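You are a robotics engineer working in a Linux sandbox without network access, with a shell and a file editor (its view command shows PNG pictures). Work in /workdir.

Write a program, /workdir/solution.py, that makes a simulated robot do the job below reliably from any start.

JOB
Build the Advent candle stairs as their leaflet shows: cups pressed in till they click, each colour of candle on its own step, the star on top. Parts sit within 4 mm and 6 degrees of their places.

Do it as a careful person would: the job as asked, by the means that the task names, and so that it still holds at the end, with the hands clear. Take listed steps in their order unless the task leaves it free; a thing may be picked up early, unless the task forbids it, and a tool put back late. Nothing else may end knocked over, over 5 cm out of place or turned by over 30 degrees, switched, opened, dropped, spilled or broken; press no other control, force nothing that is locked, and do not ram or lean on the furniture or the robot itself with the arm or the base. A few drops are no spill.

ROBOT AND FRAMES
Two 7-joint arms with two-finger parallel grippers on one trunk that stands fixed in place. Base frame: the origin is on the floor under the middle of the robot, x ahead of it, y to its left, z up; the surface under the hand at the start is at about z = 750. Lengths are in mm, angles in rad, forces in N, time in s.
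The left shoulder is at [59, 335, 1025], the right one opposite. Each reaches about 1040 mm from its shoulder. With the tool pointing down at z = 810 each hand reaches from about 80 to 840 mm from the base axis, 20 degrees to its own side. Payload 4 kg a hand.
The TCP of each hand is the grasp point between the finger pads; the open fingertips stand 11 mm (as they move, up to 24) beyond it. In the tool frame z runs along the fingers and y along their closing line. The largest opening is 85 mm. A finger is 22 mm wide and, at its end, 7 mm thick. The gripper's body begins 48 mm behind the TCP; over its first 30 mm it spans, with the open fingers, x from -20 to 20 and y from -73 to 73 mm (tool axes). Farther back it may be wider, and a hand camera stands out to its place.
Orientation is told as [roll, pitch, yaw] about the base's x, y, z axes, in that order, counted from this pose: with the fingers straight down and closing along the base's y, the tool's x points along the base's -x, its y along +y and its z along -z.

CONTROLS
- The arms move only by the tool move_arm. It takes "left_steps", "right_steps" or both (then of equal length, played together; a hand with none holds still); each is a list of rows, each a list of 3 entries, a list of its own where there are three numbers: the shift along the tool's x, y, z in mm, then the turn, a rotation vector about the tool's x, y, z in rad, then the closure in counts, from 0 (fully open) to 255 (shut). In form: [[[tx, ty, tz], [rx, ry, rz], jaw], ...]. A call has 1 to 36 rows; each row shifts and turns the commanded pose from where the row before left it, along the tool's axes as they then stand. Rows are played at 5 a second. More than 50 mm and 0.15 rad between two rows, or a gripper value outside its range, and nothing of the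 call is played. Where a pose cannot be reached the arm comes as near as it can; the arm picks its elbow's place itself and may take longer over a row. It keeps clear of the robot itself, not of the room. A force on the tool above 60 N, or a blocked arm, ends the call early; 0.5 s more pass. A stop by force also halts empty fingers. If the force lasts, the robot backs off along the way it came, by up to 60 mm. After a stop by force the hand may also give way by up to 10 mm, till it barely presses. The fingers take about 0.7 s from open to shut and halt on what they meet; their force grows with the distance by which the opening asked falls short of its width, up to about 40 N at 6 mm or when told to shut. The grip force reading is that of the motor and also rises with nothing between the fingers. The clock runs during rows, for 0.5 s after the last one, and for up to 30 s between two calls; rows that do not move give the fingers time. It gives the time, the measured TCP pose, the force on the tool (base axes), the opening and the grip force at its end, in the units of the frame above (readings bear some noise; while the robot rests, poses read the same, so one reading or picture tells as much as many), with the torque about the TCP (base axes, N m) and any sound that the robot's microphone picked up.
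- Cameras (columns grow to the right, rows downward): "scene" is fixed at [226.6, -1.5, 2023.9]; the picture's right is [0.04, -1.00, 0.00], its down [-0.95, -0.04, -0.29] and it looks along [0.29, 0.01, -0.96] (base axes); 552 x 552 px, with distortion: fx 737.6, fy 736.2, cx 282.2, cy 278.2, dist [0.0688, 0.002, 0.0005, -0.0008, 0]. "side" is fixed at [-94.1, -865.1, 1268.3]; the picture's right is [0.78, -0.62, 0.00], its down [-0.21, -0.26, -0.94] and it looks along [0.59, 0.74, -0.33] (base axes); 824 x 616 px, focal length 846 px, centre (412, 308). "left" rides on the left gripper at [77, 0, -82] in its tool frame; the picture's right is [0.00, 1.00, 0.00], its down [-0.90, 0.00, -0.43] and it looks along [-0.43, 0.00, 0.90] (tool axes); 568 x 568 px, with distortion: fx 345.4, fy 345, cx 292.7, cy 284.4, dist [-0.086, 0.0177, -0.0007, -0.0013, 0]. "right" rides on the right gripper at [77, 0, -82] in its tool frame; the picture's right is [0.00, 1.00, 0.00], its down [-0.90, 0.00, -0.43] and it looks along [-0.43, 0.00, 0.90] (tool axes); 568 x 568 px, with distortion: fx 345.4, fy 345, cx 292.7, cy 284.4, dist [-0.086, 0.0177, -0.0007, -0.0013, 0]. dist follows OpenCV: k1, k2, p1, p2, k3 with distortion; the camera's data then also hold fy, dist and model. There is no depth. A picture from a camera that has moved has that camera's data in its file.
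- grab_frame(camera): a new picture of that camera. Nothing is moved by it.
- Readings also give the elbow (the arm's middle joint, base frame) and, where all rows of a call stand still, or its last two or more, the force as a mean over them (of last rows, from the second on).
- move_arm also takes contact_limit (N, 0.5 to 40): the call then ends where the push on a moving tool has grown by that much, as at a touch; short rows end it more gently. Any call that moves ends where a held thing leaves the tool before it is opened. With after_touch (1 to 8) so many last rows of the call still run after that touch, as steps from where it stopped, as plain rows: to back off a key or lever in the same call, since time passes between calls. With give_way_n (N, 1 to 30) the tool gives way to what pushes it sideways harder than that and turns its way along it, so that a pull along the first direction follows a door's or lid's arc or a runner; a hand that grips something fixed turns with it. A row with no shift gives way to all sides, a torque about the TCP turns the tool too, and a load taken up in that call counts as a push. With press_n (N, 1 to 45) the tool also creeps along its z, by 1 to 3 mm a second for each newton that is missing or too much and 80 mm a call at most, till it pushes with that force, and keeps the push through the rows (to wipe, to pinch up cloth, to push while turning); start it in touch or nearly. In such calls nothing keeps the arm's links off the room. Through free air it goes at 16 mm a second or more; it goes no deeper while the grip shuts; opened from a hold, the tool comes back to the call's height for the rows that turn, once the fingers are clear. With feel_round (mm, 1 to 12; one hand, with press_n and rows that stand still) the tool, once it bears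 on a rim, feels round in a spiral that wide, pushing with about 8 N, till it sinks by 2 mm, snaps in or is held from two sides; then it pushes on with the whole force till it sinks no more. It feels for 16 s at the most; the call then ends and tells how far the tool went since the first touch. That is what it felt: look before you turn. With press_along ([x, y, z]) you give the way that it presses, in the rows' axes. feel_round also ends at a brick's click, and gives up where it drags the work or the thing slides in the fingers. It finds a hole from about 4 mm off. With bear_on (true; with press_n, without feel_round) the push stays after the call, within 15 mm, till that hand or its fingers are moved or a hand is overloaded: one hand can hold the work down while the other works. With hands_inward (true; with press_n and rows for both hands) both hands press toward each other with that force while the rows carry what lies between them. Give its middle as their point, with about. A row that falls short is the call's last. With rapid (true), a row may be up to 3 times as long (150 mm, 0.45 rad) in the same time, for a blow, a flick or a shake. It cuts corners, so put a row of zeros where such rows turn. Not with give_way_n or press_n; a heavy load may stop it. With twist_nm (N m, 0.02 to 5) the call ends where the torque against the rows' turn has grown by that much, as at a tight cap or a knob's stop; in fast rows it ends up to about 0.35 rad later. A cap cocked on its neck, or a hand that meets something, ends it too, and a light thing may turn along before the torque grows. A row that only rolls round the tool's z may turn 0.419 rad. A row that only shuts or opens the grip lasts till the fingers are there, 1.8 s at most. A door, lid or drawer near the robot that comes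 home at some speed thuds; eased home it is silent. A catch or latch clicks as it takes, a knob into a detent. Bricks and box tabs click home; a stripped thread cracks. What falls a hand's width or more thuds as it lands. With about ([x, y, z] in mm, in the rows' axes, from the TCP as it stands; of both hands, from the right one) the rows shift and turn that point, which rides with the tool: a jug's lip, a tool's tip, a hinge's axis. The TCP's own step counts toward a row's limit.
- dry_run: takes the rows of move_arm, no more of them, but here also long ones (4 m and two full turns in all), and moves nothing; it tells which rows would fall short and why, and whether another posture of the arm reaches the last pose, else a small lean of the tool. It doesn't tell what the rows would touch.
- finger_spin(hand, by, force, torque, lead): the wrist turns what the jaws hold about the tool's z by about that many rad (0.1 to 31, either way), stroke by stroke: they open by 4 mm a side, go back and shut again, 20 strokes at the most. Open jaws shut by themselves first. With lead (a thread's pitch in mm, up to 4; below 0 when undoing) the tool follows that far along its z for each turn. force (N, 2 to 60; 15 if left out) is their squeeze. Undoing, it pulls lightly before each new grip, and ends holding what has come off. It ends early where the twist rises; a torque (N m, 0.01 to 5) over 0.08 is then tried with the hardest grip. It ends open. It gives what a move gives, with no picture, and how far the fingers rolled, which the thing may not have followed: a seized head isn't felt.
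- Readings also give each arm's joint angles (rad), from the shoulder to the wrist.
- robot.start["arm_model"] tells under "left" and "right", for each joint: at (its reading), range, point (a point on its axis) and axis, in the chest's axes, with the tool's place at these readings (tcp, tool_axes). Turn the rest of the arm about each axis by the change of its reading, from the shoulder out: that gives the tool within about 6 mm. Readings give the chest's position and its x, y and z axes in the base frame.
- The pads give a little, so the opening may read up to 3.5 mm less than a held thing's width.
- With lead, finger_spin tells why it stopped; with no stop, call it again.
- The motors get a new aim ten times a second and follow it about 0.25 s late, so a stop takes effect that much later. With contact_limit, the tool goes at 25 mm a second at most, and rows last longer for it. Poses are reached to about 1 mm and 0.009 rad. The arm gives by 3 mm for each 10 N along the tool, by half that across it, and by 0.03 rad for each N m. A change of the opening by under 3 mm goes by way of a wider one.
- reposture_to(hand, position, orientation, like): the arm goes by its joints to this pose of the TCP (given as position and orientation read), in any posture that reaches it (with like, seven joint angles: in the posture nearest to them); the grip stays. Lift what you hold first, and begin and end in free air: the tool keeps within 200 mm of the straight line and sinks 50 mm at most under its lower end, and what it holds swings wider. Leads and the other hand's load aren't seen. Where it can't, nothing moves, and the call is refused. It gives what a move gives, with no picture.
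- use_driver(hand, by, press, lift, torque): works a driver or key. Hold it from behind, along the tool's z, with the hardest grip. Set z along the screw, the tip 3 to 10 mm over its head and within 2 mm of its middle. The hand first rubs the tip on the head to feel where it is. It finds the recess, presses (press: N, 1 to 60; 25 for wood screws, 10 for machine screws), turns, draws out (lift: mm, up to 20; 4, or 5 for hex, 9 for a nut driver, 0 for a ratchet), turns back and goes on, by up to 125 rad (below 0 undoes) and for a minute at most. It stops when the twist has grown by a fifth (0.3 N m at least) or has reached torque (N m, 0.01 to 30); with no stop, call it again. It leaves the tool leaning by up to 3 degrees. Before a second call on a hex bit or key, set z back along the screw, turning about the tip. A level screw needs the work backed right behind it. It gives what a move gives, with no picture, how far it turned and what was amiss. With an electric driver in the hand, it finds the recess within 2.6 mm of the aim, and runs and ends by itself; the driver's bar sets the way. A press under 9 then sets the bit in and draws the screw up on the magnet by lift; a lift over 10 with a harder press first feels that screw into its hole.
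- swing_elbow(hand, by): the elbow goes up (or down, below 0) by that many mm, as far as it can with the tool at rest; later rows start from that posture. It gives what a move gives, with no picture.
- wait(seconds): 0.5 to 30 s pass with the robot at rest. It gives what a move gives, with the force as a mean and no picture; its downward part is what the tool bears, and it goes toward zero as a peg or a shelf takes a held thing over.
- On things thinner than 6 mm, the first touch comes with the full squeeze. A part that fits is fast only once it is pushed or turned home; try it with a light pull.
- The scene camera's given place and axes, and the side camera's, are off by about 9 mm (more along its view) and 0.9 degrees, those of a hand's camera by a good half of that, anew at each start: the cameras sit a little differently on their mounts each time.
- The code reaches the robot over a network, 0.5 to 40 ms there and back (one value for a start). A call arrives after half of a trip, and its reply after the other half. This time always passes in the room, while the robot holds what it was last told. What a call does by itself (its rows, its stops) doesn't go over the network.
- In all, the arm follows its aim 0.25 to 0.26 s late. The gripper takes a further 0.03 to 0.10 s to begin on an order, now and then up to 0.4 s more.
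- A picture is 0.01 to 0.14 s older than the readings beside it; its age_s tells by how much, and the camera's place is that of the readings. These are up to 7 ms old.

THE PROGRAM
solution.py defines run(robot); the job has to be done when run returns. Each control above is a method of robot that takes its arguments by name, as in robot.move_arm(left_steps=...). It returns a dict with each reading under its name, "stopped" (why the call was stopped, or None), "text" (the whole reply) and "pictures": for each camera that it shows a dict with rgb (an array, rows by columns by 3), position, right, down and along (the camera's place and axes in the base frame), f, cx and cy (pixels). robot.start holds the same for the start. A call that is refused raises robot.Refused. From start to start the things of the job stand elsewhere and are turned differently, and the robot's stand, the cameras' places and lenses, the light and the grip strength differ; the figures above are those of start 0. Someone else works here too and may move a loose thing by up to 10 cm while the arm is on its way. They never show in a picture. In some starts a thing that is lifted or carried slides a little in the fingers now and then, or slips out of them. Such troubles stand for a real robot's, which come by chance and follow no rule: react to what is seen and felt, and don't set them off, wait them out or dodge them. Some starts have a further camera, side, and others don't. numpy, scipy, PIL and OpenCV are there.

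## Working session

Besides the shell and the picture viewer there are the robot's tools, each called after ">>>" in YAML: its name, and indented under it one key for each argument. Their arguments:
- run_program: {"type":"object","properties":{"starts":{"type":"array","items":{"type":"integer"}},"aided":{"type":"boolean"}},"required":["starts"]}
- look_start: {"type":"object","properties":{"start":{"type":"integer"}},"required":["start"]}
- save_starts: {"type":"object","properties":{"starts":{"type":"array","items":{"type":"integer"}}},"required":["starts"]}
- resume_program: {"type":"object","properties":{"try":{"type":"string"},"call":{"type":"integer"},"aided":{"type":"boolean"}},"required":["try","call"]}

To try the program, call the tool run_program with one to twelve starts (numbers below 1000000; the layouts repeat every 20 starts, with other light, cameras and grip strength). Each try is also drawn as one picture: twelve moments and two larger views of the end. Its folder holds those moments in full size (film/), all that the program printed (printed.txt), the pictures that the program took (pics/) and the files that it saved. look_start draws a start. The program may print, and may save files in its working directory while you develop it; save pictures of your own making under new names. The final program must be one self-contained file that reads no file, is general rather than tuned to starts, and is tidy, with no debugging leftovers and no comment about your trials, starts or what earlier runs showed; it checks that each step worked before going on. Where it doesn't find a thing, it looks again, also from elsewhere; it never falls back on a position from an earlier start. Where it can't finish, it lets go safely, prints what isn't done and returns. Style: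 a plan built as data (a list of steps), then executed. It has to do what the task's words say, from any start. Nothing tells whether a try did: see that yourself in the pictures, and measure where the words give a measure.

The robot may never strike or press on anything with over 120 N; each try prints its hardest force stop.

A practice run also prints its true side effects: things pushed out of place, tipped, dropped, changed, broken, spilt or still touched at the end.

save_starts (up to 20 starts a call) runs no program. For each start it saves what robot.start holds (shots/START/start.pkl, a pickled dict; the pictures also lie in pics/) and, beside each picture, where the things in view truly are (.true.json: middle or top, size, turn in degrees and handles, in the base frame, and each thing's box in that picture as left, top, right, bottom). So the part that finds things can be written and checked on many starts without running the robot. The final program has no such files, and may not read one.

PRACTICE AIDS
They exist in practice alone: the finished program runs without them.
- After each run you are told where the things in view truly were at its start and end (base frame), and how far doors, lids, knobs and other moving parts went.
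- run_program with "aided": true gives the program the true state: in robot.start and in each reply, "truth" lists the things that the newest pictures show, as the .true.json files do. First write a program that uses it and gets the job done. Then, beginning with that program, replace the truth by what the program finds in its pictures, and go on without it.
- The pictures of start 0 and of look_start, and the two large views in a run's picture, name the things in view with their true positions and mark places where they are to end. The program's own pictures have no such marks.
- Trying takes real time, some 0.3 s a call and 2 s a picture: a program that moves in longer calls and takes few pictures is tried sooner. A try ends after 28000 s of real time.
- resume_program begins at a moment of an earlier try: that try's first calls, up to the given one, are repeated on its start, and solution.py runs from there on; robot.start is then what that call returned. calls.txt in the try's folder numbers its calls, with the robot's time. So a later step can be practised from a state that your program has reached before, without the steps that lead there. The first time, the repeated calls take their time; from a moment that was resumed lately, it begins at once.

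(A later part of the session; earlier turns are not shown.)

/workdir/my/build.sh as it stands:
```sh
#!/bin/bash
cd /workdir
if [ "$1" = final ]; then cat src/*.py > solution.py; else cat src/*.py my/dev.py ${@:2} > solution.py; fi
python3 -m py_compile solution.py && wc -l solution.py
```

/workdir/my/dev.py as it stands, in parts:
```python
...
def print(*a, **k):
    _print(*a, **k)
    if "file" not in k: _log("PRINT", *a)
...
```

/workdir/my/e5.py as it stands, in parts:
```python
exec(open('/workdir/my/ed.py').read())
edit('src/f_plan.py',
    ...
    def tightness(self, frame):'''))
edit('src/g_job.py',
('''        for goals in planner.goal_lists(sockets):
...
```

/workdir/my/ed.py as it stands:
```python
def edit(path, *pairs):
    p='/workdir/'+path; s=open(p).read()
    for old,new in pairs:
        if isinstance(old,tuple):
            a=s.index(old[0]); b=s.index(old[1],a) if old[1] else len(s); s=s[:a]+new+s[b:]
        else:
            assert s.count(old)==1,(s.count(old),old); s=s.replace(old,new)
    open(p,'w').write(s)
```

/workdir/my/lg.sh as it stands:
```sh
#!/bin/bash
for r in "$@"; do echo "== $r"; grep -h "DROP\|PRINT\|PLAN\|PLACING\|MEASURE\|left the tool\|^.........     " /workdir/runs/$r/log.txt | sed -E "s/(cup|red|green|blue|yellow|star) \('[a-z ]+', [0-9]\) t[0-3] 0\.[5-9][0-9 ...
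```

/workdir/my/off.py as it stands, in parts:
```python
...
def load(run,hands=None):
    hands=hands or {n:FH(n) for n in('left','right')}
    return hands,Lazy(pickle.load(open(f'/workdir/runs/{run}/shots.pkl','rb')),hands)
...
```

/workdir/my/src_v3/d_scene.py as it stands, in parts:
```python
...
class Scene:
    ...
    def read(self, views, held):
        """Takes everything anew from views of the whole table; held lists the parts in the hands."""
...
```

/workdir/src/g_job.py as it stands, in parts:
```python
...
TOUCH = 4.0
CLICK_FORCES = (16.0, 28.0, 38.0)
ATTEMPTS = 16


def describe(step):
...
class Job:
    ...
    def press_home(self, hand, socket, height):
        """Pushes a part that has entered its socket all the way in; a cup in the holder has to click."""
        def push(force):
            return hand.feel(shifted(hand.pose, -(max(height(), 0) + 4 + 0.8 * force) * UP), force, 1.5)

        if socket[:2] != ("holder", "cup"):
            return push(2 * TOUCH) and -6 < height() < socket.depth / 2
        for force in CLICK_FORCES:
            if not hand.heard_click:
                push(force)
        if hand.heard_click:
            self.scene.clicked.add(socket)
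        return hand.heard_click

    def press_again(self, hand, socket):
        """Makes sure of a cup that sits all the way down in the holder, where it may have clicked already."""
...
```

```bash
cd /workdir; cat > my/t.py <<'E'
import glob,pickle,numpy as np,collections,os
out=[];cand=[]
for f in sorted(glob.glob('/workdir/runs/*/shots.pkl')):
    run=f.split('/')[-2]
    if run[:3] not in ('007','014','015','016','019','021','026'): continue
    S=pickle.load(open(f,'rb')); series=collections.defaultdict(list); last={}; H=None
    for i,(tag,cam,r,L) in enumerate(S):
        T=r.get('truth') or []
        H=next((t for t in T if t['name']=='stepped holder'),H)
        if not H: continue
        a=np.radians(H['yaw']); ax=np.array([np.cos(a),np.sin(a)])
        for t in T:
            if t['name'] not in('candle cup','advent candle'): continue
            d=np.array(t['centre'][:2])-H['centre'][:2]; k=round(d@ax/48)+2
            off=np.linalg.norm(d-(k-2)*48*ax)
            if 0<=k<4 and off<8:
                if t['name']=='candle cup' and abs(t['centre'][2]-780-12*k)<3: series[k].append((i,t['tilt']))
                if t['name']=='advent candle' and abs(t['centre'][2]-828-12*k)<4: last[k]=(round(off,1),t['tilt'])
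    for k,s in series.items():
        ch=[s[0]]+[b for a,b in zip(s,s[1:]) if a[1]!=b[1]]
        out.append((s[0][1],s[-1][1]))
        if k in last: cand.append(last[k][0])
        if max(x[1] for x in s)>=2: print(run,k,ch[:6],'candle',last.get(k))
print(sorted(collections.Counter(out).items())); print(len(cand),np.percentile(cand,[50,90,99,100]))
E
timeout 550 python3 my/t.py
```

```text
014_start64 3 [(31, 2), (59, 0)] candle (np.float64(0.8), 0)
014_start81 0 [(16, 3), (21, 2), (44, 1)] candle (np.float64(0.8), 1)
014_start85 3 [(32, 2), (60, 0)] candle (np.float64(1.0), 0)
014_start89 0 [(16, 3), (44, 0)] candle (np.float64(1.0), 0)
014_start89 1 [(29, 2), (39, 1), (49, 0)] candle (np.float64(1.0), 0)
015_start74 3 [(48, 2), (76, 0)] candle (np.float64(0.3), 0)
015_start83 2 [(26, 2), (49, 0)] candle (np.float64(0.0), 0)
015_start83 3 [(31, 2), (54, 0)] candle (np.float64(0.3), 0)
015_start85 1 [(21, 2), (49, 0)] candle (np.float64(0.8), 0)
015_start85 2 [(26, 2), (54, 0)] candle (np.float64(0.0), 0)
016_start69 0 [(16, 3), (80, 2), (85, 0)] candle (np.float64(1.0), 0)
016_start71 2 [(56, 2), (71, 1), (87, 0)] candle (np.float64(1.0), 0)
016_start77 3 [(68, 2), (88, 0)] candle (np.float64(0.9), 0)
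019_start84 0 [(17, 2), (29, 1), (45, 0)] candle (np.float64(0.8), 0)
019_start88 1 [(30, 2), (59, 0)] candle (np.float64(0.7), 0)
019_start90 0 [(23, 2), (44, 0)] candle (np.float64(0.5), 0)
019_start91 0 [(16, 2), (163, 0)] candle (np.float64(0.7), 0)
019_start93 0 [(20, 2), (50, 0)] candle (np.float64(0.2), 0)
021_start74 0 [(16, 2), (26, 1), (36, 0)] candle (np.float64(0.8), 0)
021_start74 2 [(26, 2), (36, 1)] candle (np.float64(1.0), 1)
026_start166 0 [(16, 2), (36, 0)] candle (np.float64(1.1), 0)
[((0, 0), 91), ((1, 0), 34), ((1, 1), 6), ((2, 0), 17), ((2, 1), 1), ((3, 0), 2), ((3, 1), 1)]
152 [0.75 1.2  1.5  2.  ]
```

```bash
cd /workdir; python3 - <<'E'
exec(open('my/ed.py').read())
edit('src/g_job.py',
('''        if hand.heard_click:
            self.scene.clicked.add(socket)
        return hand.heard_click
''','''        if hand.heard_click:
            self.scene.clicked.add(socket)
            push(SEATING_FORCE)
        return hand.heard_click
'''),
('''CLICK_FORCES = (16.0, 28.0, 38.0)
''','''CLICK_FORCES = (16.0, 28.0, 38.0)
# A cup can click while it is still a little aslant; this push lays its flange flat on the step.
SEATING_FORCE = 12.0
'''))
E
cat > solution.py <<'E'
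def run(robot):
    def show(tag, r):
        t = [t for t in robot.grab_frame(camera="scene")["truth"] if t["name"] == "candle cup" and abs(t["centre"][1] - 81) < 5]
        print(tag, r["left_position"], r["left_wrist_force"], [(u["centre"], u["tilt"]) for u in t])
    show("before", robot.start)
    show("pushed", robot.move_arm(left_steps=[[[0, 0, 1.44], [0, 0, 0], 255]] * 10 + [[[0, 0, 0], [0, 0, 0], 255]], contact_limit=12))
    show("opened", robot.move_arm(left_steps=[[[0, 0, 0], [0, 0, 0], 147]] * 4))
    show("lifted", robot.move_arm(left_steps=[[[0, 0, -18], [0, 0, 0], 147]] * 6))
E
```

```text
(no output)
```

>>> resume_program:
  try: "023_start166"
  call: 76
  aided: true

```text
start 166: the program ran to its end; ended at 140 s after 7 calls; force stops 0; side effects: none; picture: runs/027_start166/film.png
truly, at the start (base frame, mm): stepped holder middle [477.0, -14.0, 786.0], turned -93.0 degrees; advent candle middle [380.0, 221.0, 808.0], turned 72.0 degrees; advent candle middle [458.0, -296.0, 808.0], turned 71.0 degrees; advent candle middle [328.0, 238.0, 808.0], turned 72.0 degrees; advent candle middle [433.0, 204.0, 808.0], turned 72.0 degrees; wooden star middle [382.0, -270.0, 808.0], turned -109.0 degrees; candle cup middle [267.0, -186.0, 768.0], turned -91.0 degrees; candle cup middle [388.0, 124.0, 768.0], turned 142.0 degrees; candle cup middle [396.0, -13.0, 768.0], turned 99.0 degrees; candle cup middle [496.0, -190.0, 768.0], turned -175.0 degrees; star block middle [420.0, -283.0, 765.0], turned -109.0 degrees; candle block middle [380.0, 221.0, 765.0], turned -108.0 degrees; candle stairs leaflet middle [713.0, -13.0, 883.0], turned -100.0 degrees; cup block middle [310.0, -30.0, 761.0], turned -90.0 degrees;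 mould seal middle [440.0, -440.0, 770.0], turned 90.0 degrees; seal rest middle [440.0, -440.0, 761.0], turned 90.0 degrees
truly, at the end (base frame, mm): stepped holder middle [477.0, -15.0, 786.0], turned -93.0 degrees; advent candle middle [380.0, 221.0, 808.0], turned 72.0 degrees; advent candle middle [458.0, -296.0, 808.0], turned 71.0 degrees; advent candle middle [328.0, 238.0, 808.0], turned 72.0 degrees; advent candle middle [433.0, 204.0, 808.0], turned 72.0 degrees; wooden star middle [382.0, -270.0, 808.0], turned -109.0 degrees; candle cup middle [267.0, -186.0, 768.0], turned -91.0 degrees; candle cup middle [482.0, 81.0, 781.0], turned 144.0 degrees; candle cup middle [396.0, -13.0, 768.0], turned 99.0 degrees; candle cup middle [496.0, -190.0, 768.0], turned -175.0 degrees; candle block middle [380.0, 221.0, 765.0], turned -108.0 degrees; cup block middle [310.0, -30.0, 761.0], turned -90.0 degrees; candle stairs leaflet middle [713.0, -13.0, 883.0], turned -100.0 degrees; wick pin middle [479.0, -729.0, 807.0], turned 90.0 degrees; upper mould half middle [320.0, -600.0, 774.0], turned 90.0 degrees; lower mould half middle [340.0, -480.0, 770.0], turned 90.0 degrees
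before [482.6, 80.0, 803.1] [-1.2, 0.2, 0.2] [([482.0, 81.0, 781.0], 3)]
pushed [482.4, 80.0, 803.1] [-0.2, 0.6, -0.5] [([482.0, 81.0, 781.0], 3)]
opened [481.9, 80.5, 803.5] [-0.3, -0.6, -0.7] [([482.0, 81.0, 781.0], 3)]
lifted [481.8, 82.4, 911.0] [-0.2, 0.8, 0.1] [([482.0, 81.0, 781.0], 3)]
```

```bash
cd /workdir; my/build.sh final
```

```text
1936 solution.py
```

```bash
cd /workdir; cp my/src_v3/g_job.py /tmp/g_old.py; python3 - <<'E'
exec(open('my/ed.py').read())
edit('src/g_job.py',
('''            push(SEATING_FORCE)
''',''),
('''# A cup can click while it is still a little aslant; this push lays its flange flat on the step.
SEATING_FORCE = 12.0
''',''))
E
my/build.sh final; cmp solution.py my/final_v3.py && echo "src = v3"
cat > my/probe_head.py <<'E'
def run(robot):
    def show(tag, r):
        t = [t for t in robot.grab_frame(camera="scene")["truth"] if t["name"] == "candle cup" and abs(t["centre"][1] - 81) < 8]
        print(tag, r["left_position"], r["left_orientation"], r["left_wrist_force"], r["left_torque"], r["left_gripper_width"], bool(r["stopped"]), [l for l in r["text"].split("\n") if "heard" in l], [(u["centre"], u["tilt"]) for u in t])
    def go(z, n, jaw, **k):
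        return robot.move_arm(left_steps=[[[0, 0, z], [0, 0, 0], jaw]] * n + [[[0, 0, 0], [0, 0, 0], jaw]] * 2, **k)
    show("before", robot.start)
E
cat my/probe_head.py - > solution.py <<'E'
    show("pull", go(-1, 8, 255, contact_limit=5))
    show("hold12", go(0, 8, 255, press_n=12))
    for f in (20, 28, 38):
        show(f"push{f}", go(1.44, 24, 255, contact_limit=f))
    show("opened", go(0, 3, 147))
E
```

```text
1933 solution.py
src = v3
```

>>> resume_program:
  try: "023_start166"
  call: 76
  aided: true

```text
start 166: the program ran to its end; ended at 152 s after 13 calls; force stops 0; side effects: none; picture: runs/028_start166/film.png
truly, at the start (base frame, mm): stepped holder middle [477.0, -14.0, 786.0], turned -93.0 degrees; advent candle middle [380.0, 221.0, 808.0], turned 72.0 degrees; advent candle middle [458.0, -296.0, 808.0], turned 71.0 degrees; advent candle middle [328.0, 238.0, 808.0], turned 72.0 degrees; advent candle middle [433.0, 204.0, 808.0], turned 72.0 degrees; wooden star middle [382.0, -270.0, 808.0], turned -109.0 degrees; candle cup middle [267.0, -186.0, 768.0], turned -91.0 degrees; candle cup middle [388.0, 124.0, 768.0], turned 142.0 degrees; candle cup middle [396.0, -13.0, 768.0], turned 99.0 degrees; candle cup middle [496.0, -190.0, 768.0], turned -175.0 degrees; star block middle [420.0, -283.0, 765.0], turned -109.0 degrees; candle block middle [380.0, 221.0, 765.0], turned -108.0 degrees; candle stairs leaflet middle [713.0, -13.0, 883.0], turned -100.0 degrees; cup block middle [310.0, -30.0, 761.0], turned -90.0 degrees; mould seal middle [440.0, -440.0, 770.0], turned 90.0 degrees; seal rest middle [440.0, -440.0, 761.0], turned 90.0 degrees
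truly, at the end (base frame, mm): stepped holder middle [477.0, -13.0, 786.0], turned -93.0 degrees; advent candle middle [380.0, 221.0, 808.0], turned 72.0 degrees; advent candle middle [458.0, -296.0, 808.0], turned 71.0 degrees; advent candle middle [328.0, 238.0, 808.0], turned 72.0 degrees; advent candle middle [433.0, 204.0, 808.0], turned 72.0 degrees; wooden star middle [382.0, -270.0, 808.0], turned -109.0 degrees; candle cup middle [267.0, -186.0, 768.0], turned -91.0 degrees; candle cup middle [482.0, 83.0, 780.0], turned 144.0 degrees; candle cup middle [396.0, -13.0, 768.0], turned 99.0 degrees; candle cup middle [496.0, -190.0, 768.0], turned -175.0 degrees; candle block middle [380.0, 221.0, 765.0], turned -108.0 degrees; cup block middle [310.0, -30.0, 761.0], turned -90.0 degrees; candle stairs leaflet middle [713.0, -13.0, 883.0], turned -100.0 degrees; wick pin middle [479.0, -729.0, 807.0], turned 90.0 degrees; upper mould half middle [320.0, -600.0, 774.0], turned 90.0 degrees; lower mould half middle [340.0, -480.0, 770.0], turned 90.0 degrees
before [482.6, 80.0, 803.1] [0.003, 0.018, 1.779] [-1.2, 0.2, 0.2] [-0.09, 0.0, -0.03] 25.1 True ['heard: snap'] [([482.0, 81.0, 781.0], 3)]
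pull [482.6, 80.8, 810.1] [0.003, 0.018, 1.779] [0.0, -2.4, -2.7] [-0.11, -0.01, -0.01] 25.1 False [] [([482.0, 81.0, 788.0], 3)]
hold12 [483.1, 81.4, 803.2] [0.0, 0.015, 1.78] [-2.5, 3.5, 11.6] [-0.01, 0.07, 0.01] 25.1 False [] [([483.0, 82.0, 781.0], 3)]
push20 [482.6, 81.8, 802.4] [0.003, 0.016, 1.78] [-0.5, 3.4, 1.4] [0.01, -0.02, 0.01] 25.1 True [] [([482.0, 83.0, 780.0], 1)]
push28 [481.9, 81.8, 802.3] [0.0, 0.016, 1.78] [-1.5, 2.2, 1.2] [-0.01, 0.01, 0.0] 25.1 True [] [([482.0, 83.0, 780.0], 1)]
push38 [482.4, 81.8, 801.9] [0.0, 0.016, 1.78] [-2.4, 2.7, 2.2] [0.04, 0.02, -0.02] 25.1 True [] [([482.0, 83.0, 780.0], 0)]
opened [482.3, 81.8, 801.9] [0.0, 0.016, 1.78] [-1.0, 0.3, -0.5] [0.0, -0.01, -0.02] 36.3 False [] [([482.0, 83.0, 780.0], 0)]
```

```bash
cd /workdir; cat my/probe_head.py - > solution.py <<'E'
    show("opened", go(0, 3, 147))
    show("up", go(-6, 3, 147))
    show("narrow", go(0, 3, 208))
    for f in (6, 10, 16, 24):
        show(f"rim{f}", go(1.44, 20, 208, contact_limit=f))
    show("up", go(-10, 6, 208))
E
```

```text
(no output)
```

>>> resume_program:
  try: "023_start166"
  call: 76
  aided: true

```text
start 166: the program ran to its end; ended at 150 s after 17 calls; force stops 0; side effects: none; picture: runs/029_start166/film.png
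truly, at the start (base frame, mm): stepped holder middle [477.0, -14.0, 786.0], turned -93.0 degrees; advent candle middle [380.0, 221.0, 808.0], turned 72.0 degrees; advent candle middle [458.0, -296.0, 808.0], turned 71.0 degrees; advent candle middle [328.0, 238.0, 808.0], turned 72.0 degrees; advent candle middle [433.0, 204.0, 808.0], turned 72.0 degrees; wooden star middle [382.0, -270.0, 808.0], turned -109.0 degrees; candle cup middle [267.0, -186.0, 768.0], turned -91.0 degrees; candle cup middle [388.0, 124.0, 768.0], turned 142.0 degrees; candle cup middle [396.0, -13.0, 768.0], turned 99.0 degrees; candle cup middle [496.0, -190.0, 768.0], turned -175.0 degrees; star block middle [420.0, -283.0, 765.0], turned -109.0 degrees; candle block middle [380.0, 221.0, 765.0], turned -108.0 degrees; candle stairs leaflet middle [713.0, -13.0, 883.0], turned -100.0 degrees; cup block middle [310.0, -30.0, 761.0], turned -90.0 degrees; mould seal middle [440.0, -440.0, 770.0], turned 90.0 degrees; seal rest middle [440.0, -440.0, 761.0], turned 90.0 degrees
truly, at the end (base frame, mm): stepped holder middle [477.0, -15.0, 786.0], turned -93.0 degrees; advent candle middle [380.0, 221.0, 808.0], turned 72.0 degrees; advent candle middle [458.0, -296.0, 808.0], turned 71.0 degrees; advent candle middle [328.0, 238.0, 808.0], turned 72.0 degrees; advent candle middle [433.0, 204.0, 808.0], turned 72.0 degrees; wooden star middle [382.0, -270.0, 808.0], turned -109.0 degrees; candle cup middle [267.0, -186.0, 768.0], turned -91.0 degrees; candle cup middle [482.0, 81.0, 780.0], turned 144.0 degrees; candle cup middle [396.0, -13.0, 768.0], turned 99.0 degrees; candle cup middle [496.0, -190.0, 768.0], turned -175.0 degrees; candle block middle [380.0, 221.0, 765.0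], turned -108.0 degrees; cup block middle [310.0, -30.0, 761.0], turned -90.0 degrees; candle stairs leaflet middle [713.0, -13.0, 883.0], turned -100.0 degrees; wick pin middle [479.0, -729.0, 807.0], turned 90.0 degrees; upper mould half middle [320.0, -600.0, 774.0], turned 90.0 degrees; lower mould half middle [340.0, -480.0, 770.0], turned 90.0 degrees
before [482.6, 80.0, 803.1] [0.003, 0.018, 1.779] [-1.2, 0.2, 0.2] [-0.09, 0.0, -0.03] 25.1 True ['heard: snap'] [([482.0, 81.0, 781.0], 3)]
opened [482.0, 80.6, 803.2] [0.003, 0.018, 1.779] [0.2, -0.7, 0.3] [-0.02, -0.01, 0.0] 36.4 False [] [([482.0, 81.0, 781.0], 3)]
up [481.9, 80.6, 820.8] [0.003, 0.018, 1.779] [-1.3, -0.6, 0.0] [0.0, 0.0, -0.01] 36.4 False [] [([482.0, 81.0, 781.0], 3)]
narrow [482.7, 80.8, 822.8] [0.0, 0.017, 1.78] [0.6, 0.2, 3.3] [0.03, -0.02, 0.0] 15.6 False [] [([482.0, 81.0, 780.0], 1)]
rim6 [482.7, 81.0, 822.4] [0.0, 0.016, 1.78] [-0.3, 0.3, 0.5] [-0.01, 0.01, -0.01] 15.6 True [] [([482.0, 81.0, 780.0], 0)]
rim10 [482.4, 80.4, 822.4] [0.0, 0.016, 1.78] [-0.2, -1.2, 0.6] [0.02, -0.01, -0.01] 15.6 True [] [([482.0, 81.0, 780.0], 0)]
rim16 [482.6, 80.6, 822.4] [0.0, 0.016, 1.78] [-0.7, -0.6, 1.6] [0.0, -0.02, 0.01] 15.6 True [] [([482.0, 81.0, 780.0], 0)]
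rim24 [482.7, 80.7, 822.4] [0.0, 0.016, 1.78] [-0.9, 0.3, 0.8] [0.05, 0.05, -0.02] 15.6 True [] [([482.0, 81.0, 780.0], 0)]
up [482.6, 82.7, 882.3] [0.0, 0.017, 1.78] [0.8, 0.7, -0.4] [0.01, 0.02, -0.01] 15.6 False [] [([482.0, 81.0, 780.0], 0)]
```

```bash
cd /workdir; my/build.sh final
```

```text
1933 solution.py
```

```bash
cd /workdir; cat my/probe_head.py - > solution.py <<'E'
    for n in (8, 12):
        show("pull", go(-1, n, 255, contact_limit=8))
        print([(t["centre"], t["tilt"], t["foot_top_z"]) for t in robot.grab_frame(camera="scene")["truth"] if t["name"] == "stepped holder"])
    show("back", go(1, 22, 255, contact_limit=6))
    show("opened", go(0, 3, 147))
E
```

```text
(no output)
```

>>> resume_program:
  try: "023_start166"
  call: 76
  aided: true

```text
start 166: the program ran to its end; ended at 148 s after 11 calls; force stops 0; side effects: none; picture: runs/030_start166/film.png
truly, at the start (base frame, mm): stepped holder middle [477.0, -14.0, 786.0], turned -93.0 degrees; advent candle middle [380.0, 221.0, 808.0], turned 72.0 degrees; advent candle middle [458.0, -296.0, 808.0], turned 71.0 degrees; advent candle middle [328.0, 238.0, 808.0], turned 72.0 degrees; advent candle middle [433.0, 204.0, 808.0], turned 72.0 degrees; wooden star middle [382.0, -270.0, 808.0], turned -109.0 degrees; candle cup middle [267.0, -186.0, 768.0], turned -91.0 degrees; candle cup middle [388.0, 124.0, 768.0], turned 142.0 degrees; candle cup middle [396.0, -13.0, 768.0], turned 99.0 degrees; candle cup middle [496.0, -190.0, 768.0], turned -175.0 degrees; star block middle [420.0, -283.0, 765.0], turned -109.0 degrees; candle block middle [380.0, 221.0, 765.0], turned -108.0 degrees; candle stairs leaflet middle [713.0, -13.0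, 883.0], turned -100.0 degrees; cup block middle [310.0, -30.0, 761.0], turned -90.0 degrees; mould seal middle [440.0, -440.0, 770.0], turned 90.0 degrees; seal rest middle [440.0, -440.0, 761.0], turned 90.0 degrees
truly, at the end (base frame, mm): stepped holder middle [477.0, -14.0, 786.0], turned -93.0 degrees; advent candle middle [380.0, 221.0, 808.0], turned 72.0 degrees; advent candle middle [458.0, -296.0, 808.0], turned 71.0 degrees; advent candle middle [328.0, 238.0, 808.0], turned 72.0 degrees; advent candle middle [433.0, 204.0, 808.0], turned 72.0 degrees; wooden star middle [382.0, -270.0, 808.0], turned -109.0 degrees; candle cup middle [267.0, -186.0, 768.0], turned -91.0 degrees; candle cup middle [482.0, 81.0, 781.0], turned 144.0 degrees; candle cup middle [396.0, -13.0, 768.0], turned 99.0 degrees; candle cup middle [496.0, -190.0, 768.0], turned -175.0 degrees; candle block middle [380.0, 221.0, 765.0], turned -108.0 degrees; cup block middle [310.0, -30.0, 761.0], turned -90.0 degrees; candle stairs leaflet middle [713.0, -13.0, 883.0], turned -100.0 degrees; wick pin middle [479.0, -729.0, 807.0], turned 90.0 degrees; upper mould half middle [320.0, -600.0, 774.0], turned 90.0 degrees; lower mould half middle [340.0, -480.0, 770.0], turned 90.0 degrees
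before [482.6, 80.0, 803.1] [0.003, 0.018, 1.779] [-1.2, 0.2, 0.2] [-0.09, 0.0, -0.03] 25.1 True ['heard: snap'] [([482.0, 81.0, 781.0], 3)]
pull [482.6, 80.8, 810.1] [0.003, 0.018, 1.779] [0.0, -2.4, -2.7] [-0.11, -0.01, -0.01] 25.1 False [] [([482.0, 81.0, 788.0], 3)]
[([477.0, -14.0, 790.0], 2, [750.0, 829.0])]
pull [482.1, 80.2, 822.5] [0.003, 0.018, 1.779] [-0.3, -3.4, -3.9] [-0.06, 0.01, -0.03] 25.1 False [] [([482.0, 81.0, 800.0], 3)]
[([477.0, -16.0, 796.0], 5, [749.0, 843.0])]
back [482.8, 80.4, 804.0] [0.002, 0.016, 1.779] [0.8, 0.4, -0.2] [-0.01, -0.02, -0.04] 25.1 True [] [([482.0, 81.0, 781.0], 3)]
opened [482.8, 80.4, 804.0] [0.003, 0.016, 1.779] [0.1, 0.2, 0.2] [0.01, -0.04, -0.02] 36.1 False [] [([482.0, 81.0, 781.0], 3)]
```

```bash
cd /workdir; python3 - <<'E'
exec(open('my/ed.py').read())
edit('src/g_job.py',
('''            self.scene.clicked.add(socket)
        return hand.heard_click
''','''            self.scene.clicked.add(socket)
            push(SEATING_FORCE)
        return hand.heard_click
'''),
('''CLICK_FORCES = (16.0, 28.0, 38.0)
''','''CLICK_FORCES = (16.0, 28.0, 38.0)
# A cup can click while it is still a little aslant; this push lays its flange flat on the step.
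SEATING_FORCE = 26.0
'''))
E
my/build.sh dev
```

```text
2026 solution.py
```

>>> run_program:
  starts: [166,32,81,89,83,85]
  aided: true

```text
start 166: the program ran to its end; ended at 589 s after 366 calls; force stops 0; side effects: none; picture: runs/031_start166/film.png
truly, at the start (base frame, mm): stepped holder middle [477.0, -14.0, 786.0], turned -93.0 degrees; advent candle middle [380.0, 221.0, 808.0], turned 72.0 degrees; advent candle middle [458.0, -296.0, 808.0], turned 71.0 degrees; advent candle middle [328.0, 238.0, 808.0], turned 72.0 degrees; advent candle middle [433.0, 204.0, 808.0], turned 72.0 degrees; wooden star middle [382.0, -270.0, 808.0], turned -109.0 degrees; candle cup middle [267.0, -186.0, 768.0], turned -91.0 degrees; candle cup middle [388.0, 124.0, 768.0], turned 142.0 degrees; candle cup middle [396.0, -13.0, 768.0], turned 99.0 degrees; candle cup middle [496.0, -190.0, 768.0], turned -175.0 degrees; star block middle [420.0, -283.0, 765.0], turned -109.0 degrees; candle block middle [380.0, 221.0, 765.0], turned -108.0 degrees; candle stairs leaflet middle [713.0, -13.0, 883.0], turned -100.0 degrees; cup block middle [310.0, -30.0, 761.0], turned -90.0 degrees; mould seal middle [440.0, -440.0, 770.0], turned 90.0 degrees; seal rest middle [440.0, -440.0, 761.0], turned 90.0 degrees
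truly, at the end (base frame, mm): stepped holder middle [476.0, -14.0, 786.0], turned -93.0 degrees; advent candle middle [481.0, 82.0, 828.0], turned 72.0 degrees; advent candle middle [478.0, 34.0, 840.0], turned 73.0 degrees; advent candle middle [476.0, -15.0, 852.0], turned 87.0 degrees; advent candle middle [473.0, -63.0, 864.0], turned 72.0 degrees; wooden star middle [471.0, -110.0, 850.0], turned -93.0 degrees; candle cup middle [473.0, -62.0, 816.0], turned -84.0 degrees; candle cup middle [481.0, 82.0, 780.0], turned 140.0 degrees; candle cup middle [478.0, 34.0, 792.0], turned 64.0 degrees; candle cup middle [476.0, -14.0, 804.0], turned -176.0 degrees; wick pin middle [479.0, -729.0, 807.0], turned 90.0 degrees; upper mould half middle [320.0, -600.0, 774.0], turned 90.0 degrees; brown carton back wall middle [390.0, 670.0, 761.0], turned to 178.0 degrees (shut 90.0, open 0.0); lower mould half middle [340.0, -480.0, 770.0], turned 90.0 degrees; brown carton right wall middle [390.0, 640.0, 754.0], turned to 2.0 degrees (shut 90.0, open 0.0); brown carton back bottom flap middle [306.0, 670.0, 761.0], turned to 0.0 degrees (shut 90.0, open 0.0)
truly, parts that move: brown carton back wall turns from 90 (shut) to 0 (open) degrees: 178 at the start, 178 to 178 on the way, 178 at the end; brown carton right wall turns from 90 (shut) to 0 (open) degrees: 2 at the start, 2 to 2 on the way, 2 at the end; brown carton right bottom flap turns from 90 (shut) to 0 (open) degrees: -0 at the start, -0 to -0 on the way, -0 at the end; brown carton back bottom flap turns from 90 (shut) to 0 (open) degrees: 0 at the start, 0 to 0 on the way, 0 at the end
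cup on step 4: the cup is not where it was seen
The candle stairs are built.

start 32: the program ran to its end; ended at 522 s after 322 calls; force stops 0; side effects: none; picture: runs/031_start32/film.png
truly, at the start (base frame, mm): stepped holder middle [545.0, 7.0, 786.0], turned 96.0 degrees; advent candle middle [492.0, 255.0, 808.0], turned 114.0 degrees; advent candle middle [553.0, -223.0, 808.0], turned 69.0 degrees; advent candle middle [442.0, 232.0, 808.0], turned 114.0 degrees; advent candle middle [542.0, 277.0, 808.0], turned 114.0 degrees; wooden star middle [478.0, -194.0, 808.0], turned -111.0 degrees; candle cup middle [361.0, -187.0, 768.0], turned -152.0 degrees; candle cup middle [336.0, 260.0, 768.0], turned -66.0 degrees; candle cup middle [445.0, -53.0, 766.0], turned 92.0 degrees; candle cup middle [289.0, 5.0, 768.0], turned -87.0 degrees; star block middle [515.0, -208.0, 765.0], turned -111.0 degrees; cup block middle [384.0, 45.0, 761.0], turned -82.0 degrees; candle block middle [492.0, 255.0, 765.0], turned -66.0 degrees; mould seal middle [490.0, -390.0, 770.0], turned 90.0 degrees; seal rest middle [490.0, -390.0, 761.0], turned 90.0 degrees; lower mould half middle [390.0, -430.0, 770.0], turned 90.0 degrees
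truly, at the end (base frame, mm): stepped holder middle [545.0, 7.0, 786.0], turned 96.0 degrees; advent candle middle [554.0, -88.0, 828.0], turned 111.0 degrees; advent candle middle [549.0, -40.0, 840.0], turned 81.0 degrees; advent candle middle [545.0, 7.0, 852.0], turned 111.0 degrees; advent candle middle [540.0, 55.0, 864.0], turned 111.0 degrees; wooden star middle [535.0, 103.0, 850.0], turned -84.0 degrees; candle cup middle [555.0, -88.0, 780.0], turned -162.0 degrees; candle cup middle [540.0, 55.0, 816.0], turned -84.0 degrees; candle cup middle [550.0, -41.0, 792.0], turned 172.0 degrees; candle cup middle [545.0, 7.0, 804.0], turned -84.0 degrees; wick pin middle [529.0, -679.0, 807.0], turned 90.0 degrees; upper mould half middle [370.0, -550.0, 774.0], turned 90.0 degrees; red tape gun middle [459.0, 487.0, 779.0], turned 5.0 degrees; brown carton back bottom flap middle [356.0, 720.0, 761.0], turned to 0.0 degrees (shut 90.0, open 0.0); brown carton back wall middle [440.0, 720.0, 761.0], turned to 178.0 degrees (shut 90.0, open 0.0); lower mould half middle [390.0, -430.0, 770.0], turned 90.0 degrees
truly, parts that move: brown carton back bottom flap turns from 90 (shut) to 0 (open) degrees: 0 at the start, 0 to 0 on the way, 0 at the end; brown carton back wall turns from 90 (shut) to 0 (open) degrees: 178 at the start, 178 to 178 on the way, 178 at the end; brown carton back top flap turns from 90 (shut) to 0 (open) degrees: 0 at the start, 0 to 0 on the way, 0 at the end; brown carton right bottom flap turns from 90 (shut) to 0 (open) degrees: -0 at the start, -0 to -0 on the way, -0 at the end; brown carton right wall turns from 90 (shut) to 0 (open) degrees: 2 at the start, 2 to 2 on the way, 2 at the end
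The candle stairs are built.

start 81: the program ran to its end; ended at 534 s after 336 calls; force stops 0; side effects: none; picture: runs/031_start81/film.png
truly, at the start (base frame, mm): stepped holder middle [618.0, 80.0, 786.0], turned 96.0 degrees; advent candle middle [493.0, 331.0, 808.0], turned 77.0 degrees; advent candle middle [618.0, -110.0, 808.0], turned 109.0 degrees; advent candle middle [439.0, 344.0, 808.0], turned 77.0 degrees; advent candle middle [546.0, 318.0, 808.0], turned 77.0 degrees; wooden star middle [542.0, -136.0, 808.0], turned -71.0 degrees; candle cup middle [372.0, -185.0, 768.0], turned -121.0 degrees; candle cup middle [344.0, 22.0, 768.0], turned -32.0 degrees; candle cup middle [512.0, 126.0, 768.0], turned -79.0 degrees; candle cup middle [538.0, -241.0, 768.0], turned 117.0 degrees; star block middle [580.0, -123.0, 765.0], turned -71.0 degrees; mould seal middle [540.0, -340.0, 770.0], turned 90.0 degrees; seal rest middle [540.0, -340.0, 761.0], turned 90.0 degrees; lower mould half middle [440.0, -380.0, 770.0], turned 90.0 degrees; candle block middle [493.0, 331.0, 765.0], turned -103.0 degrees; cup block middle [410.0, 70.0, 761.0], turned -90.0 degrees
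truly, at the end (base frame, mm): stepped holder middle [618.0, 79.0, 786.0], turned 96.0 degrees; advent candle middle [629.0, -17.0, 828.0], turned 81.0 degrees; advent candle middle [623.0, 32.0, 840.0], turned 118.0 degrees; advent candle middle [618.0, 80.0, 852.0], turned 81.0 degrees; advent candle middle [613.0, 127.0, 864.0], turned 66.0 degrees; wooden star middle [608.0, 175.0, 850.0], turned -84.0 degrees; candle cup middle [623.0, 32.0, 792.0], turned 164.0 degrees; candle cup middle [618.0, 79.0, 804.0], turned -101.0 degrees; candle cup middle [613.0, 127.0, 816.0], turned -105.0 degrees; candle cup middle [628.0, -16.0, 780.0], turned 128.0 degrees; wick pin middle [579.0, -629.0, 807.0], turned 90.0 degrees; upper mould half middle [420.0, -500.0, 774.0], turned 90.0 degrees; red tape gun middle [509.0, 537.0, 779.0], turned 5.0 degrees; brown carton right bottom flap middle [410.0, 740.0, 754.0], turned to -0.0 degrees (shut 90.0, open 0.0); brown carton back bottom flap middle [406.0, 770.0, 761.0], turned to 0.0 degrees (shut 90.0, open 0.0); brown carton right wall middle [490.0, 740.0, 754.0], turned to 2.0 degrees (shut 90.0, open 0.0)
truly, parts that move: brown carton right bottom flap turns from 90 (shut) to 0 (open) degrees: -0 at the start, -0 to -0 on the way, -0 at the end; brown carton back bottom flap turns from 90 (shut) to 0 (open) degrees: 0 at the start, 0 to 0 on the way, 0 at the end; brown carton right wall turns from 90 (shut) to 0 (open) degrees: 2 at the start, 2 to 2 on the way, 2 at the end; brown carton back wall turns from 90 (shut) to 0 (open) degrees: 178 at the start, 178 to 178 on the way, 178 at the end; brown carton right top flap turns from 90 (shut) to 0 (open) degrees: -0 at the start, -0 to -0 on the way, -0 at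 the end
The candle stairs are built.

start 89: the program ran to its end; ended at 576 s after 356 calls; force stops 0; side effects: none; picture: runs/031_start89/film.png
truly, at the start (base frame, mm): stepped holder middle [470.0, -30.0, 786.0], turned -90.0 degrees; advent candle middle [473.0, 149.0, 808.0], turned 84.0 degrees; advent candle middle [414.0, -275.0, 808.0], turned 85.0 degrees; advent candle middle [418.0, 155.0, 808.0], turned 84.0 degrees; advent candle middle [528.0, 144.0, 808.0], turned 84.0 degrees; wooden star middle [334.0, -268.0, 808.0], turned -95.0 degrees; candle cup middle [330.0, -182.0, 768.0], turned -98.0 degrees; candle cup middle [541.0, -41.0, 768.0], turned 88.0 degrees; candle cup middle [382.0, 39.0, 768.0], turned -25.0 degrees; candle cup middle [272.0, 143.0, 768.0], turned -171.0 degrees; candle block middle [473.0, 149.0, 765.0], turned -96.0 degrees; star block middle [374.0, -271.0, 765.0], turned -95.0 degrees; mould seal middle [440.0, -440.0, 770.0], turned 90.0 degrees; seal rest middle [440.0, -440.0, 761.0], turned 90.0 degrees; candle stairs leaflet middle [690.0, -50.0, 883.0], turned -87.0 degrees; lower mould half middle [340.0, -480.0, 770.0], turned 90.0 degrees
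truly, at the end (base frame, mm): stepped holder middle [469.0, -30.0, 786.0], turned -90.0 degrees; advent candle middle [468.0, 66.0, 828.0], turned 76.0 degrees; advent candle middle [469.0, 18.0, 840.0], turned 71.0 degrees; advent candle middle [469.0, -30.0, 852.0], turned 90.0 degrees; advent candle middle [470.0, -78.0, 864.0], turned 75.0 degrees; wooden star middle [470.0, -125.0, 850.0], turned -90.0 degrees; candle cup middle [469.0, -78.0, 816.0], turned -101.0 degrees; candle cup middle [469.0, -30.0, 804.0], turned 8.0 degrees; candle cup middle [469.0, 18.0, 792.0], turned -25.0 degrees; candle cup middle [468.0, 66.0, 780.0], turned -170.0 degrees; wick pin middle [480.0, -729.0, 807.0], turned 90.0 degrees; upper mould half middle [320.0, -600.0, 774.0], turned 90.0 degrees; brown carton back wall middle [390.0, 670.0, 761.0], turned to 178.0 degrees (shut 90.0, open 0.0); brown carton right wall middle [390.0, 640.0, 754.0], turned to 2.0 degrees (shut 90.0, open 0.0); brown carton right bottom flap middle [310.0, 640.0, 754.0], turned to -0.0 degrees (shut 90.0, open 0.0); brown carton back bottom flap middle [306.0, 670.0, 761.0], turned to 0.0 degrees (shut 90.0, open 0.0)
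truly, parts that move: brown carton back wall turns from 90 (shut) to 0 (open) degrees: 178 at the start, 178 to 178 on the way, 178 at the end; brown carton right wall turns from 90 (shut) to 0 (open) degrees: 2 at the start, 2 to 2 on the way, 2 at the end; brown carton back bottom flap turns from 90 (shut) to 0 (open) degrees: 0 at the start, 0 to 0 on the way, 0 at the end; brown carton right bottom flap turns from 90 (shut) to 0 (open) degrees: -0 at the start, -0 to -0 on the way, -0 at the end; brown carton right top flap turns from 90 (shut) to 0 (open) degrees: -0 at the start, -0 to -0 on the way, -0 at the end
cup on step 4: the cup is not where it was seen
The candle stairs are built.

start 83: the program ran to its end; ended at 524 s after 322 calls; force stops 0; side effects: none; picture: runs/031_start83/film.png
truly, at the start (base frame, mm): stepped holder middle [483.0, 88.0, 786.0], turned -84.0 degrees; advent candle middle [367.0, 274.0, 808.0], turned 98.0 degrees; advent candle middle [484.0, -127.0, 808.0], turned 96.0 degrees; advent candle middle [312.0, 266.0, 808.0], turned 98.0 degrees; advent candle middle [421.0, 282.0, 808.0], turned 98.0 degrees; wooden star middle [404.0, -135.0, 808.0], turned -84.0 degrees; candle cup middle [290.0, 135.0, 768.0], turned -20.0 degrees; candle cup middle [466.0, -261.0, 768.0], turned -25.0 degrees; candle cup middle [584.0, -66.0, 768.0], turned 172.0 degrees; candle cup middle [569.0, 73.0, 768.0], turned -15.0 degrees; candle block middle [367.0, 274.0, 765.0], turned -82.0 degrees; star block middle [444.0, -131.0, 765.0], turned -84.0 degrees; cup block middle [360.0, 70.0, 761.0], turned -90.0 degrees; mould seal middle [490.0, -340.0, 770.0], turned 90.0 degrees; seal rest middle [490.0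, -340.0, 761.0], turned 90.0 degrees; lower mould half middle [390.0, -380.0, 770.0], turned 90.0 degrees
truly, at the end (base frame, mm): stepped holder middle [482.0, 88.0, 786.0], turned -84.0 degrees; advent candle middle [471.0, 183.0, 828.0], turned 96.0 degrees; advent candle middle [476.0, 135.0, 840.0], turned 96.0 degrees; advent candle middle [482.0, 87.0, 852.0], turned 142.0 degrees; advent candle middle [488.0, 40.0, 864.0], turned 112.0 degrees; wooden star middle [493.0, -7.0, 850.0], turned 96.0 degrees; candle cup middle [471.0, 183.0, 780.0], turned -25.0 degrees; candle cup middle [488.0, 40.0, 816.0], turned -10.0 degrees; candle cup middle [482.0, 88.0, 804.0], turned 160.0 degrees; candle cup middle [477.0, 135.0, 792.0], turned -84.0 degrees; wick pin middle [530.0, -629.0, 807.0], turned 90.0 degrees; upper mould half middle [370.0, -500.0, 774.0], turned 90.0 degrees; red tape gun middle [458.0, 537.0, 779.0], turned 5.0 degrees; pin block middle [530.0, -630.0, 767.0], turned -90.0 degrees; brown carton right bottom flap middle [360.0, 740.0, 754.0], turned to -0.0 degrees (shut 90.0, open 0.0); brown carton right wall middle [440.0, 740.0, 754.0], turned to 2.0 degrees (shut 90.0, open 0.0)
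truly, parts that move: brown carton right bottom flap turns from 90 (shut) to 0 (open) degrees: -0 at the start, -0 to -0 on the way, -0 at the end; brown carton back bottom flap turns from 90 (shut) to 0 (open) degrees: 0 at the start, 0 to 0 on the way, 0 at the end; brown carton right wall turns from 90 (shut) to 0 (open) degrees: 2 at the start, 2 to 2 on the way, 2 at the end; brown carton back wall turns from 90 (shut) to 0 (open) degrees: 178 at the start, 178 to 178 on the way, 178 at the end
The candle stairs are built.

start 85: the program ran to its end; ended at 871 s after 511 calls; force stops 0; side effects: none; picture: runs/031_start85/film.png
truly, at the start (base frame, mm): stepped holder middle [472.0, 111.0, 786.0], turned -103.0 degrees; advent candle middle [437.0, 322.0, 808.0], turned 114.0 degrees; advent candle middle [489.0, -156.0, 808.0], turned 117.0 degrees; advent candle middle [387.0, 299.0, 808.0], turned 114.0 degrees; advent candle middle [487.0, 344.0, 808.0], turned 114.0 degrees; wooden star middle [418.0, -192.0, 808.0], turned -63.0 degrees; candle cup middle [361.0, -21.0, 768.0], turned 32.0 degrees; candle cup middle [293.0, -121.0, 768.0], turned -43.0 degrees; candle cup middle [451.0, -62.0, 768.0], turned 159.0 degrees; candle cup middle [378.0, 188.0, 768.0], turned -98.0 degrees; candle block middle [437.0, 322.0, 765.0], turned -66.0 degrees; candle stairs leaflet middle [673.0, 96.0, 883.0], turned -87.0 degrees; star block middle [454.0, -174.0, 765.0], turned -63.0 degrees; cup block middle [310.0, 70.0, 761.0], turned -90.0 degrees; mould seal middle [440.0, -340.0, 770.0], turned 90.0 degrees; seal rest middle [440.0, -340.0, 761.0], turned 90.0 degrees
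truly, at the end (base frame, mm): stepped holder middle [471.0, 111.0, 786.0], turned -102.0 degrees; advent candle middle [491.0, 205.0, 828.0], turned 107.0 degrees; advent candle middle [482.0, 159.0, 840.0], turned 123.0 degrees; advent candle middle [471.0, 110.0, 852.0], turned 108.0 degrees; advent candle middle [461.0, 64.0, 864.0], turned 94.0 degrees; wooden star middle [450.0, 17.0, 850.0], turned -102.0 degrees; candle cup middle [481.0, 158.0, 792.0], turned 95.0 degrees; candle cup middle [461.0, 64.0, 816.0], turned -40.0 degrees; candle cup middle [471.0, 111.0, 804.0], turned 165.0 degrees; candle cup middle [491.0, 205.0, 780.0], turned -28.0 degrees; wick pin middle [480.0, -629.0, 807.0], turned 90.0 degrees; red tape gun middle [408.0, 537.0, 779.0], turned 5.0 degrees; upper mould half middle [320.0, -500.0, 774.0], turned 90.0 degrees; pin block middle [480.0, -630.0, 767.0], turned -90.0 degrees; brown carton right wall middle [390.0, 740.0, 754.0], turned to 2.0 degrees (shut 90.0, open 0.0); brown carton right bottom flap middle [310.0, 740.0, 754.0], turned to -0.0 degrees (shut 90.0, open 0.0)
truly, parts that move: brown carton right wall turns from 90 (shut) to 0 (open) degrees: 2 at the start, 2 to 2 on the way, 2 at the end; brown carton right bottom flap turns from 90 (shut) to 0 (open) degrees: -0 at the start, -0 to -0 on the way, -0 at the end; brown carton back wall turns from 90 (shut) to 0 (open) degrees: 178 at the start, 178 to 178 on the way, 178 at the end; brown carton back bottom flap turns from 90 (shut) to 0 (open) degrees: 0 at the start, 0 to 0 on the way, 0 at the end; brown carton right top flap turns from 90 (shut) to 0 (open) degrees: -0 at the start, -0 to -0 on the way, -0 at the end
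cup on step 1: the cup has slipped out of the left hand
cup on step 1: the cup is not where it was seen
The candle stairs are built.
```

```bash
cd /workdir; my/build.sh final; for d in runs/031_*; do echo -n "$d: "; grep -A6 "heard: snap" $d/log.txt | grep again | sed -E 's/.*tilt [0-9.]+\/([0-9]+).*/\1/' | tr '\n' ' '; echo; done; grep -h "feel 26" runs/031_*/log.txt | cut -c1-120 | head -8
```

```text
1936 solution.py
runs/031_start166: 0 0 0 0 0 0 0 0 
runs/031_start32: 0 47 0 0 0 0 2 0 
runs/031_start81: 2 0 0 0 0 0 0 0 
runs/031_start83: 0 0 0 0 0 0 0 0 
runs/031_start85: 1 0 0 0 0 0 0 0 
runs/031_start89: 0 0 0 0 0 0 0 0 
[ 135.0]    feel 26.0 stop=True left [  0.2    0.1  -24.68] F[-1.6, 2.2, 0.9] w25.7 bottom [481.32  81.38 761.87]
[ 176.5]    feel 26.0 stop=True left [  0.8    0.1  -23.89] F[-0.7, 0.8, 0.5] w25.5 bottom [477.7   33.32 773.09]
[ 221.6]    feel 26.0 stop=True left [ -0.2    0.   -23.81] F[0.1, -1.4, -0.5] w25.6 bottom [476.27 -14.12 785.02]
[ 327.2]    feel 26.0 stop=True left [  0.4   -0.1  -23.63] F[-0.1, -1.0, -0.4] w25.4 bottom [472.93 -61.81 796.84]
[ 135.2]    feel 26.0 stop=True left [  0.4    0.   -24.71] F[-0.8, -0.8, 0.9] w26.2 bottom [554.22 -87.9  761.91]
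[ 175.9]    feel 26.0 stop=True left [  0.1   0.2 -24.9] F[-0.7, -0.5, 1.1] w25.2 bottom [549.57 -40.42 772.97]
[ 222.8]    feel 26.0 stop=True left [ -0.1   0.4 -20.2] F[-0.5, 0.5, 0.9] w24.7 bottom [545.13   5.95 780.55]
[ 260.4]    feel 26.0 stop=True left [  0.    0.  -24.7] F[-0.3, -0.1, 0.6] w25.3 bottom [540.51  53.02 797.73]
```

```bash
cd /workdir; for r in 031_start166 031_start89 031_start85; do echo "== $r"; grep -B3 -A3 "not where" runs/$r/log.txt | cut -c1-230; done; my/lg.sh 031_start85 | head -14
```

```text
== 031_start166
[ 225.4] PLAN cup at [ 266.11 -186.33  768.  ] tilt 0 -> ('holder', 'cup', 3) right cost 8.3 w26/44 h28 lean -15 yaw 3.14->1.52 cpu 2.8
[ 232.2]   again #30 cup d[-0.09  0.2   0.  ] ev 0.64 err [-0.98 -0.12  0.  ] tilt 0.0/0 cpu 0.1
[ 237.4]    feel 5.0 stop=False left [-1.19  1.68 -0.34] F[0.1, -0.6, -0.6] w43.8 
[ 237.4] PRINT cup on step 4: the cup is not where it was seen
[ 273.4] READ 6 views to #37 cpu 17.2 leaflets 2 {'holder': ([476.0, -15.0], 0.77), 'star block': ([420.0, -284.0], 0.71), 'candle block': ([380.0, 220.0], 0.76), 'cup block': ([310.0, -31.0], 0.88)}
[ 273.4]      cup ('holder', 0) t0 0.60; cup ('holder', 1) t0 0.61; cup ('holder', 2) t0 0.60; yellow ('star block', 0) t0 0.71; star ('star block', 0) t0 0.57; blue ('candle block', 0) t1 0.69; red ('candle block', 1) t1 0.71; gr
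[ 273.4] PLAN cup at [ 274.   -261.39  766.14] tilt 47 -> ('holder', 'cup', 3) right cost 13.4 w26/44 h27 lean 7 yaw 1.63->1.79 cpu 1.2
== 031_start89
[ 216.2] PLAN cup at [ 330.06 -182.38  768.  ] tilt 0 -> ('holder', 'cup', 3) right cost 7.5 w26/44 h27 lean -7 yaw -1.31->-1.30 cpu 2.1
[ 221.1]   again #27 cup d[0.1  0.41 0.  ] ev 0.76 err [0.15 0.03 0.  ] tilt 0.0/0 cpu 0.1
[ 226.3]    feel 5.0 stop=False left [ 1.33  0.97 -1.35] F[-0.3, -0.2, 0.1] w43.4 
[ 226.3] PRINT cup on step 4: the cup is not where it was seen
[ 260.4] READ 6 views to #34 cpu 17.3 leaflets 3 {'holder': ([469.0, -30.0], 0.82), 'star block': ([374.0, -272.0], 0.79), 'candle block': ([473.0, 149.0], 0.75), 'cup block': ([310.0, -30.0], 0.91)}
[ 260.4]      cup ('holder', 0) t0 0.66; cup ('holder', 1) t0 0.68; cup ('holder', 2) t0 0.68; yellow ('star block', 0) t0 0.79; star ('star block', 0) t1 0.74; blue ('candle block', 0) t1 0.77; red ('candle block', 1) t1 0.76; gr
[ 260.4] PLAN cup at [ 276.27 -186.01  768.  ] tilt 0 -> ('holder', 'cup', 3) right cost 8.2 w26/44 h27 lean -7 yaw -1.83->-1.83 cpu 2.3
== 031_start85
[ 141.6] PLAN cup at [339.25 240.59 768.  ] tilt 180 -> [312.16 384.16 773.03] left cost 35.2 w38/54 h15 lean 150 yaw 1.05->0.79 cpu 35.9
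[ 176.1]   again #20 cup d[ 0.32 -0.42  0.  ] ev 0.64 err [0.57 0.17 0.  ] tilt 180.0/180 cpu 0.1
[ 181.7]    feel 5.0 stop=False left [-0.38  0.51  0.5 ] F[0.5, -0.2, -0.8] w54.3 
[ 181.7] PRINT cup on step 1: the cup is not where it was seen
[ 217.2] READ 6 views to #27 cpu 11.4 leaflets 2 {'holder': ([473.0, 111.0], 0.72), 'star block': ([454.0, -174.0], 0.76), 'candle block': ([437.0, 322.0], 0.67), 'cup block': ([310.0, 70.0], 0.82)}
[ 217.2]      yellow ('star block', 0) t1 0.71; star ('star block', 0) t0 0.70; green ('candle block', 0) t1 0.64; red ('candle block', 1) t1 0.64; blue ('candle block', 2) t0 0.68; cup [451. -62. 768.] t0 0.61; cup [361. -21. 768
[ 258.7] READ 14 views to #35 cpu 19.0 leaflets 2 {'holder': ([473.0, 111.0], 0.71), 'star block': ([454.0, -174.0], 0.74), 'candle block': ([437.0, 322.0], 0.68), 'cup block': ([310.0, 70.0], 0.8)}
== 031_start85
[106] SLIP
[141] cup [339 241 768] t180 0.58; cup [361 -21 768] t0 0.58; cup [451 -61 768] t0 0.57; cup [294 -120 768] t0 0.56
[141] PLAN cup at [339 240 768 ] tilt 180 -> [312 384 773] left cost 35 w38/54 h15 lean 150
[181] ! the cup is not where it was seen
[217] cup [451 -62 768] t0 0.61; cup [361 -21 768] t0 0.58; cup [294 -120 768] t0 0.58
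[258] cup [294 -121 768] t0 0.60; cup [451 -62 768] t0 0.59; cup [361 -21 768] t0 0.57
[298] PLAN cup at [339 240 768 ] tilt 180 -> [312 384 773] left cost 36 w38/54 h15 lean 150
[394] cup [361 -21 768] t0 0.59; cup [293 -120 768] t0 0.58; cup [451 -62 768] t0 0.58; cup [301 372 768] t107 0.54
[394] PLAN cup at [300 371 767] tilt 107 -> H0 right cost 22 w26/44 h31 lean -53
[458] MEASURE #53 d[-1 -0 1] r[0 -5 -0 ] sup 0 err [-0 0 0] tilt 46.6/47
[458] PLACING H0
[807] MEASURE #95 d[0 0 -0] r[-0 -0 -0] sup 0 err [-0 0 -0] tilt 0.4/0
[807] PLACING H4
```

```bash
cd /workdir; my/build.sh final; cp solution.py my/final_v4.py; diff my/final_v3.py solution.py; awk 'length>120' solution.py | wc -l; grep -c -i "truth\|open(\|pickle\|_log" solution.py
```

```text
1936 solution.py
1484a1485,1486
> # A cup can click while it is still a little aslant; this push lays its flange flat on the step.
> SEATING_FORCE = 26.0
1822a1825
>             push(SEATING_FORCE)
0
0
```

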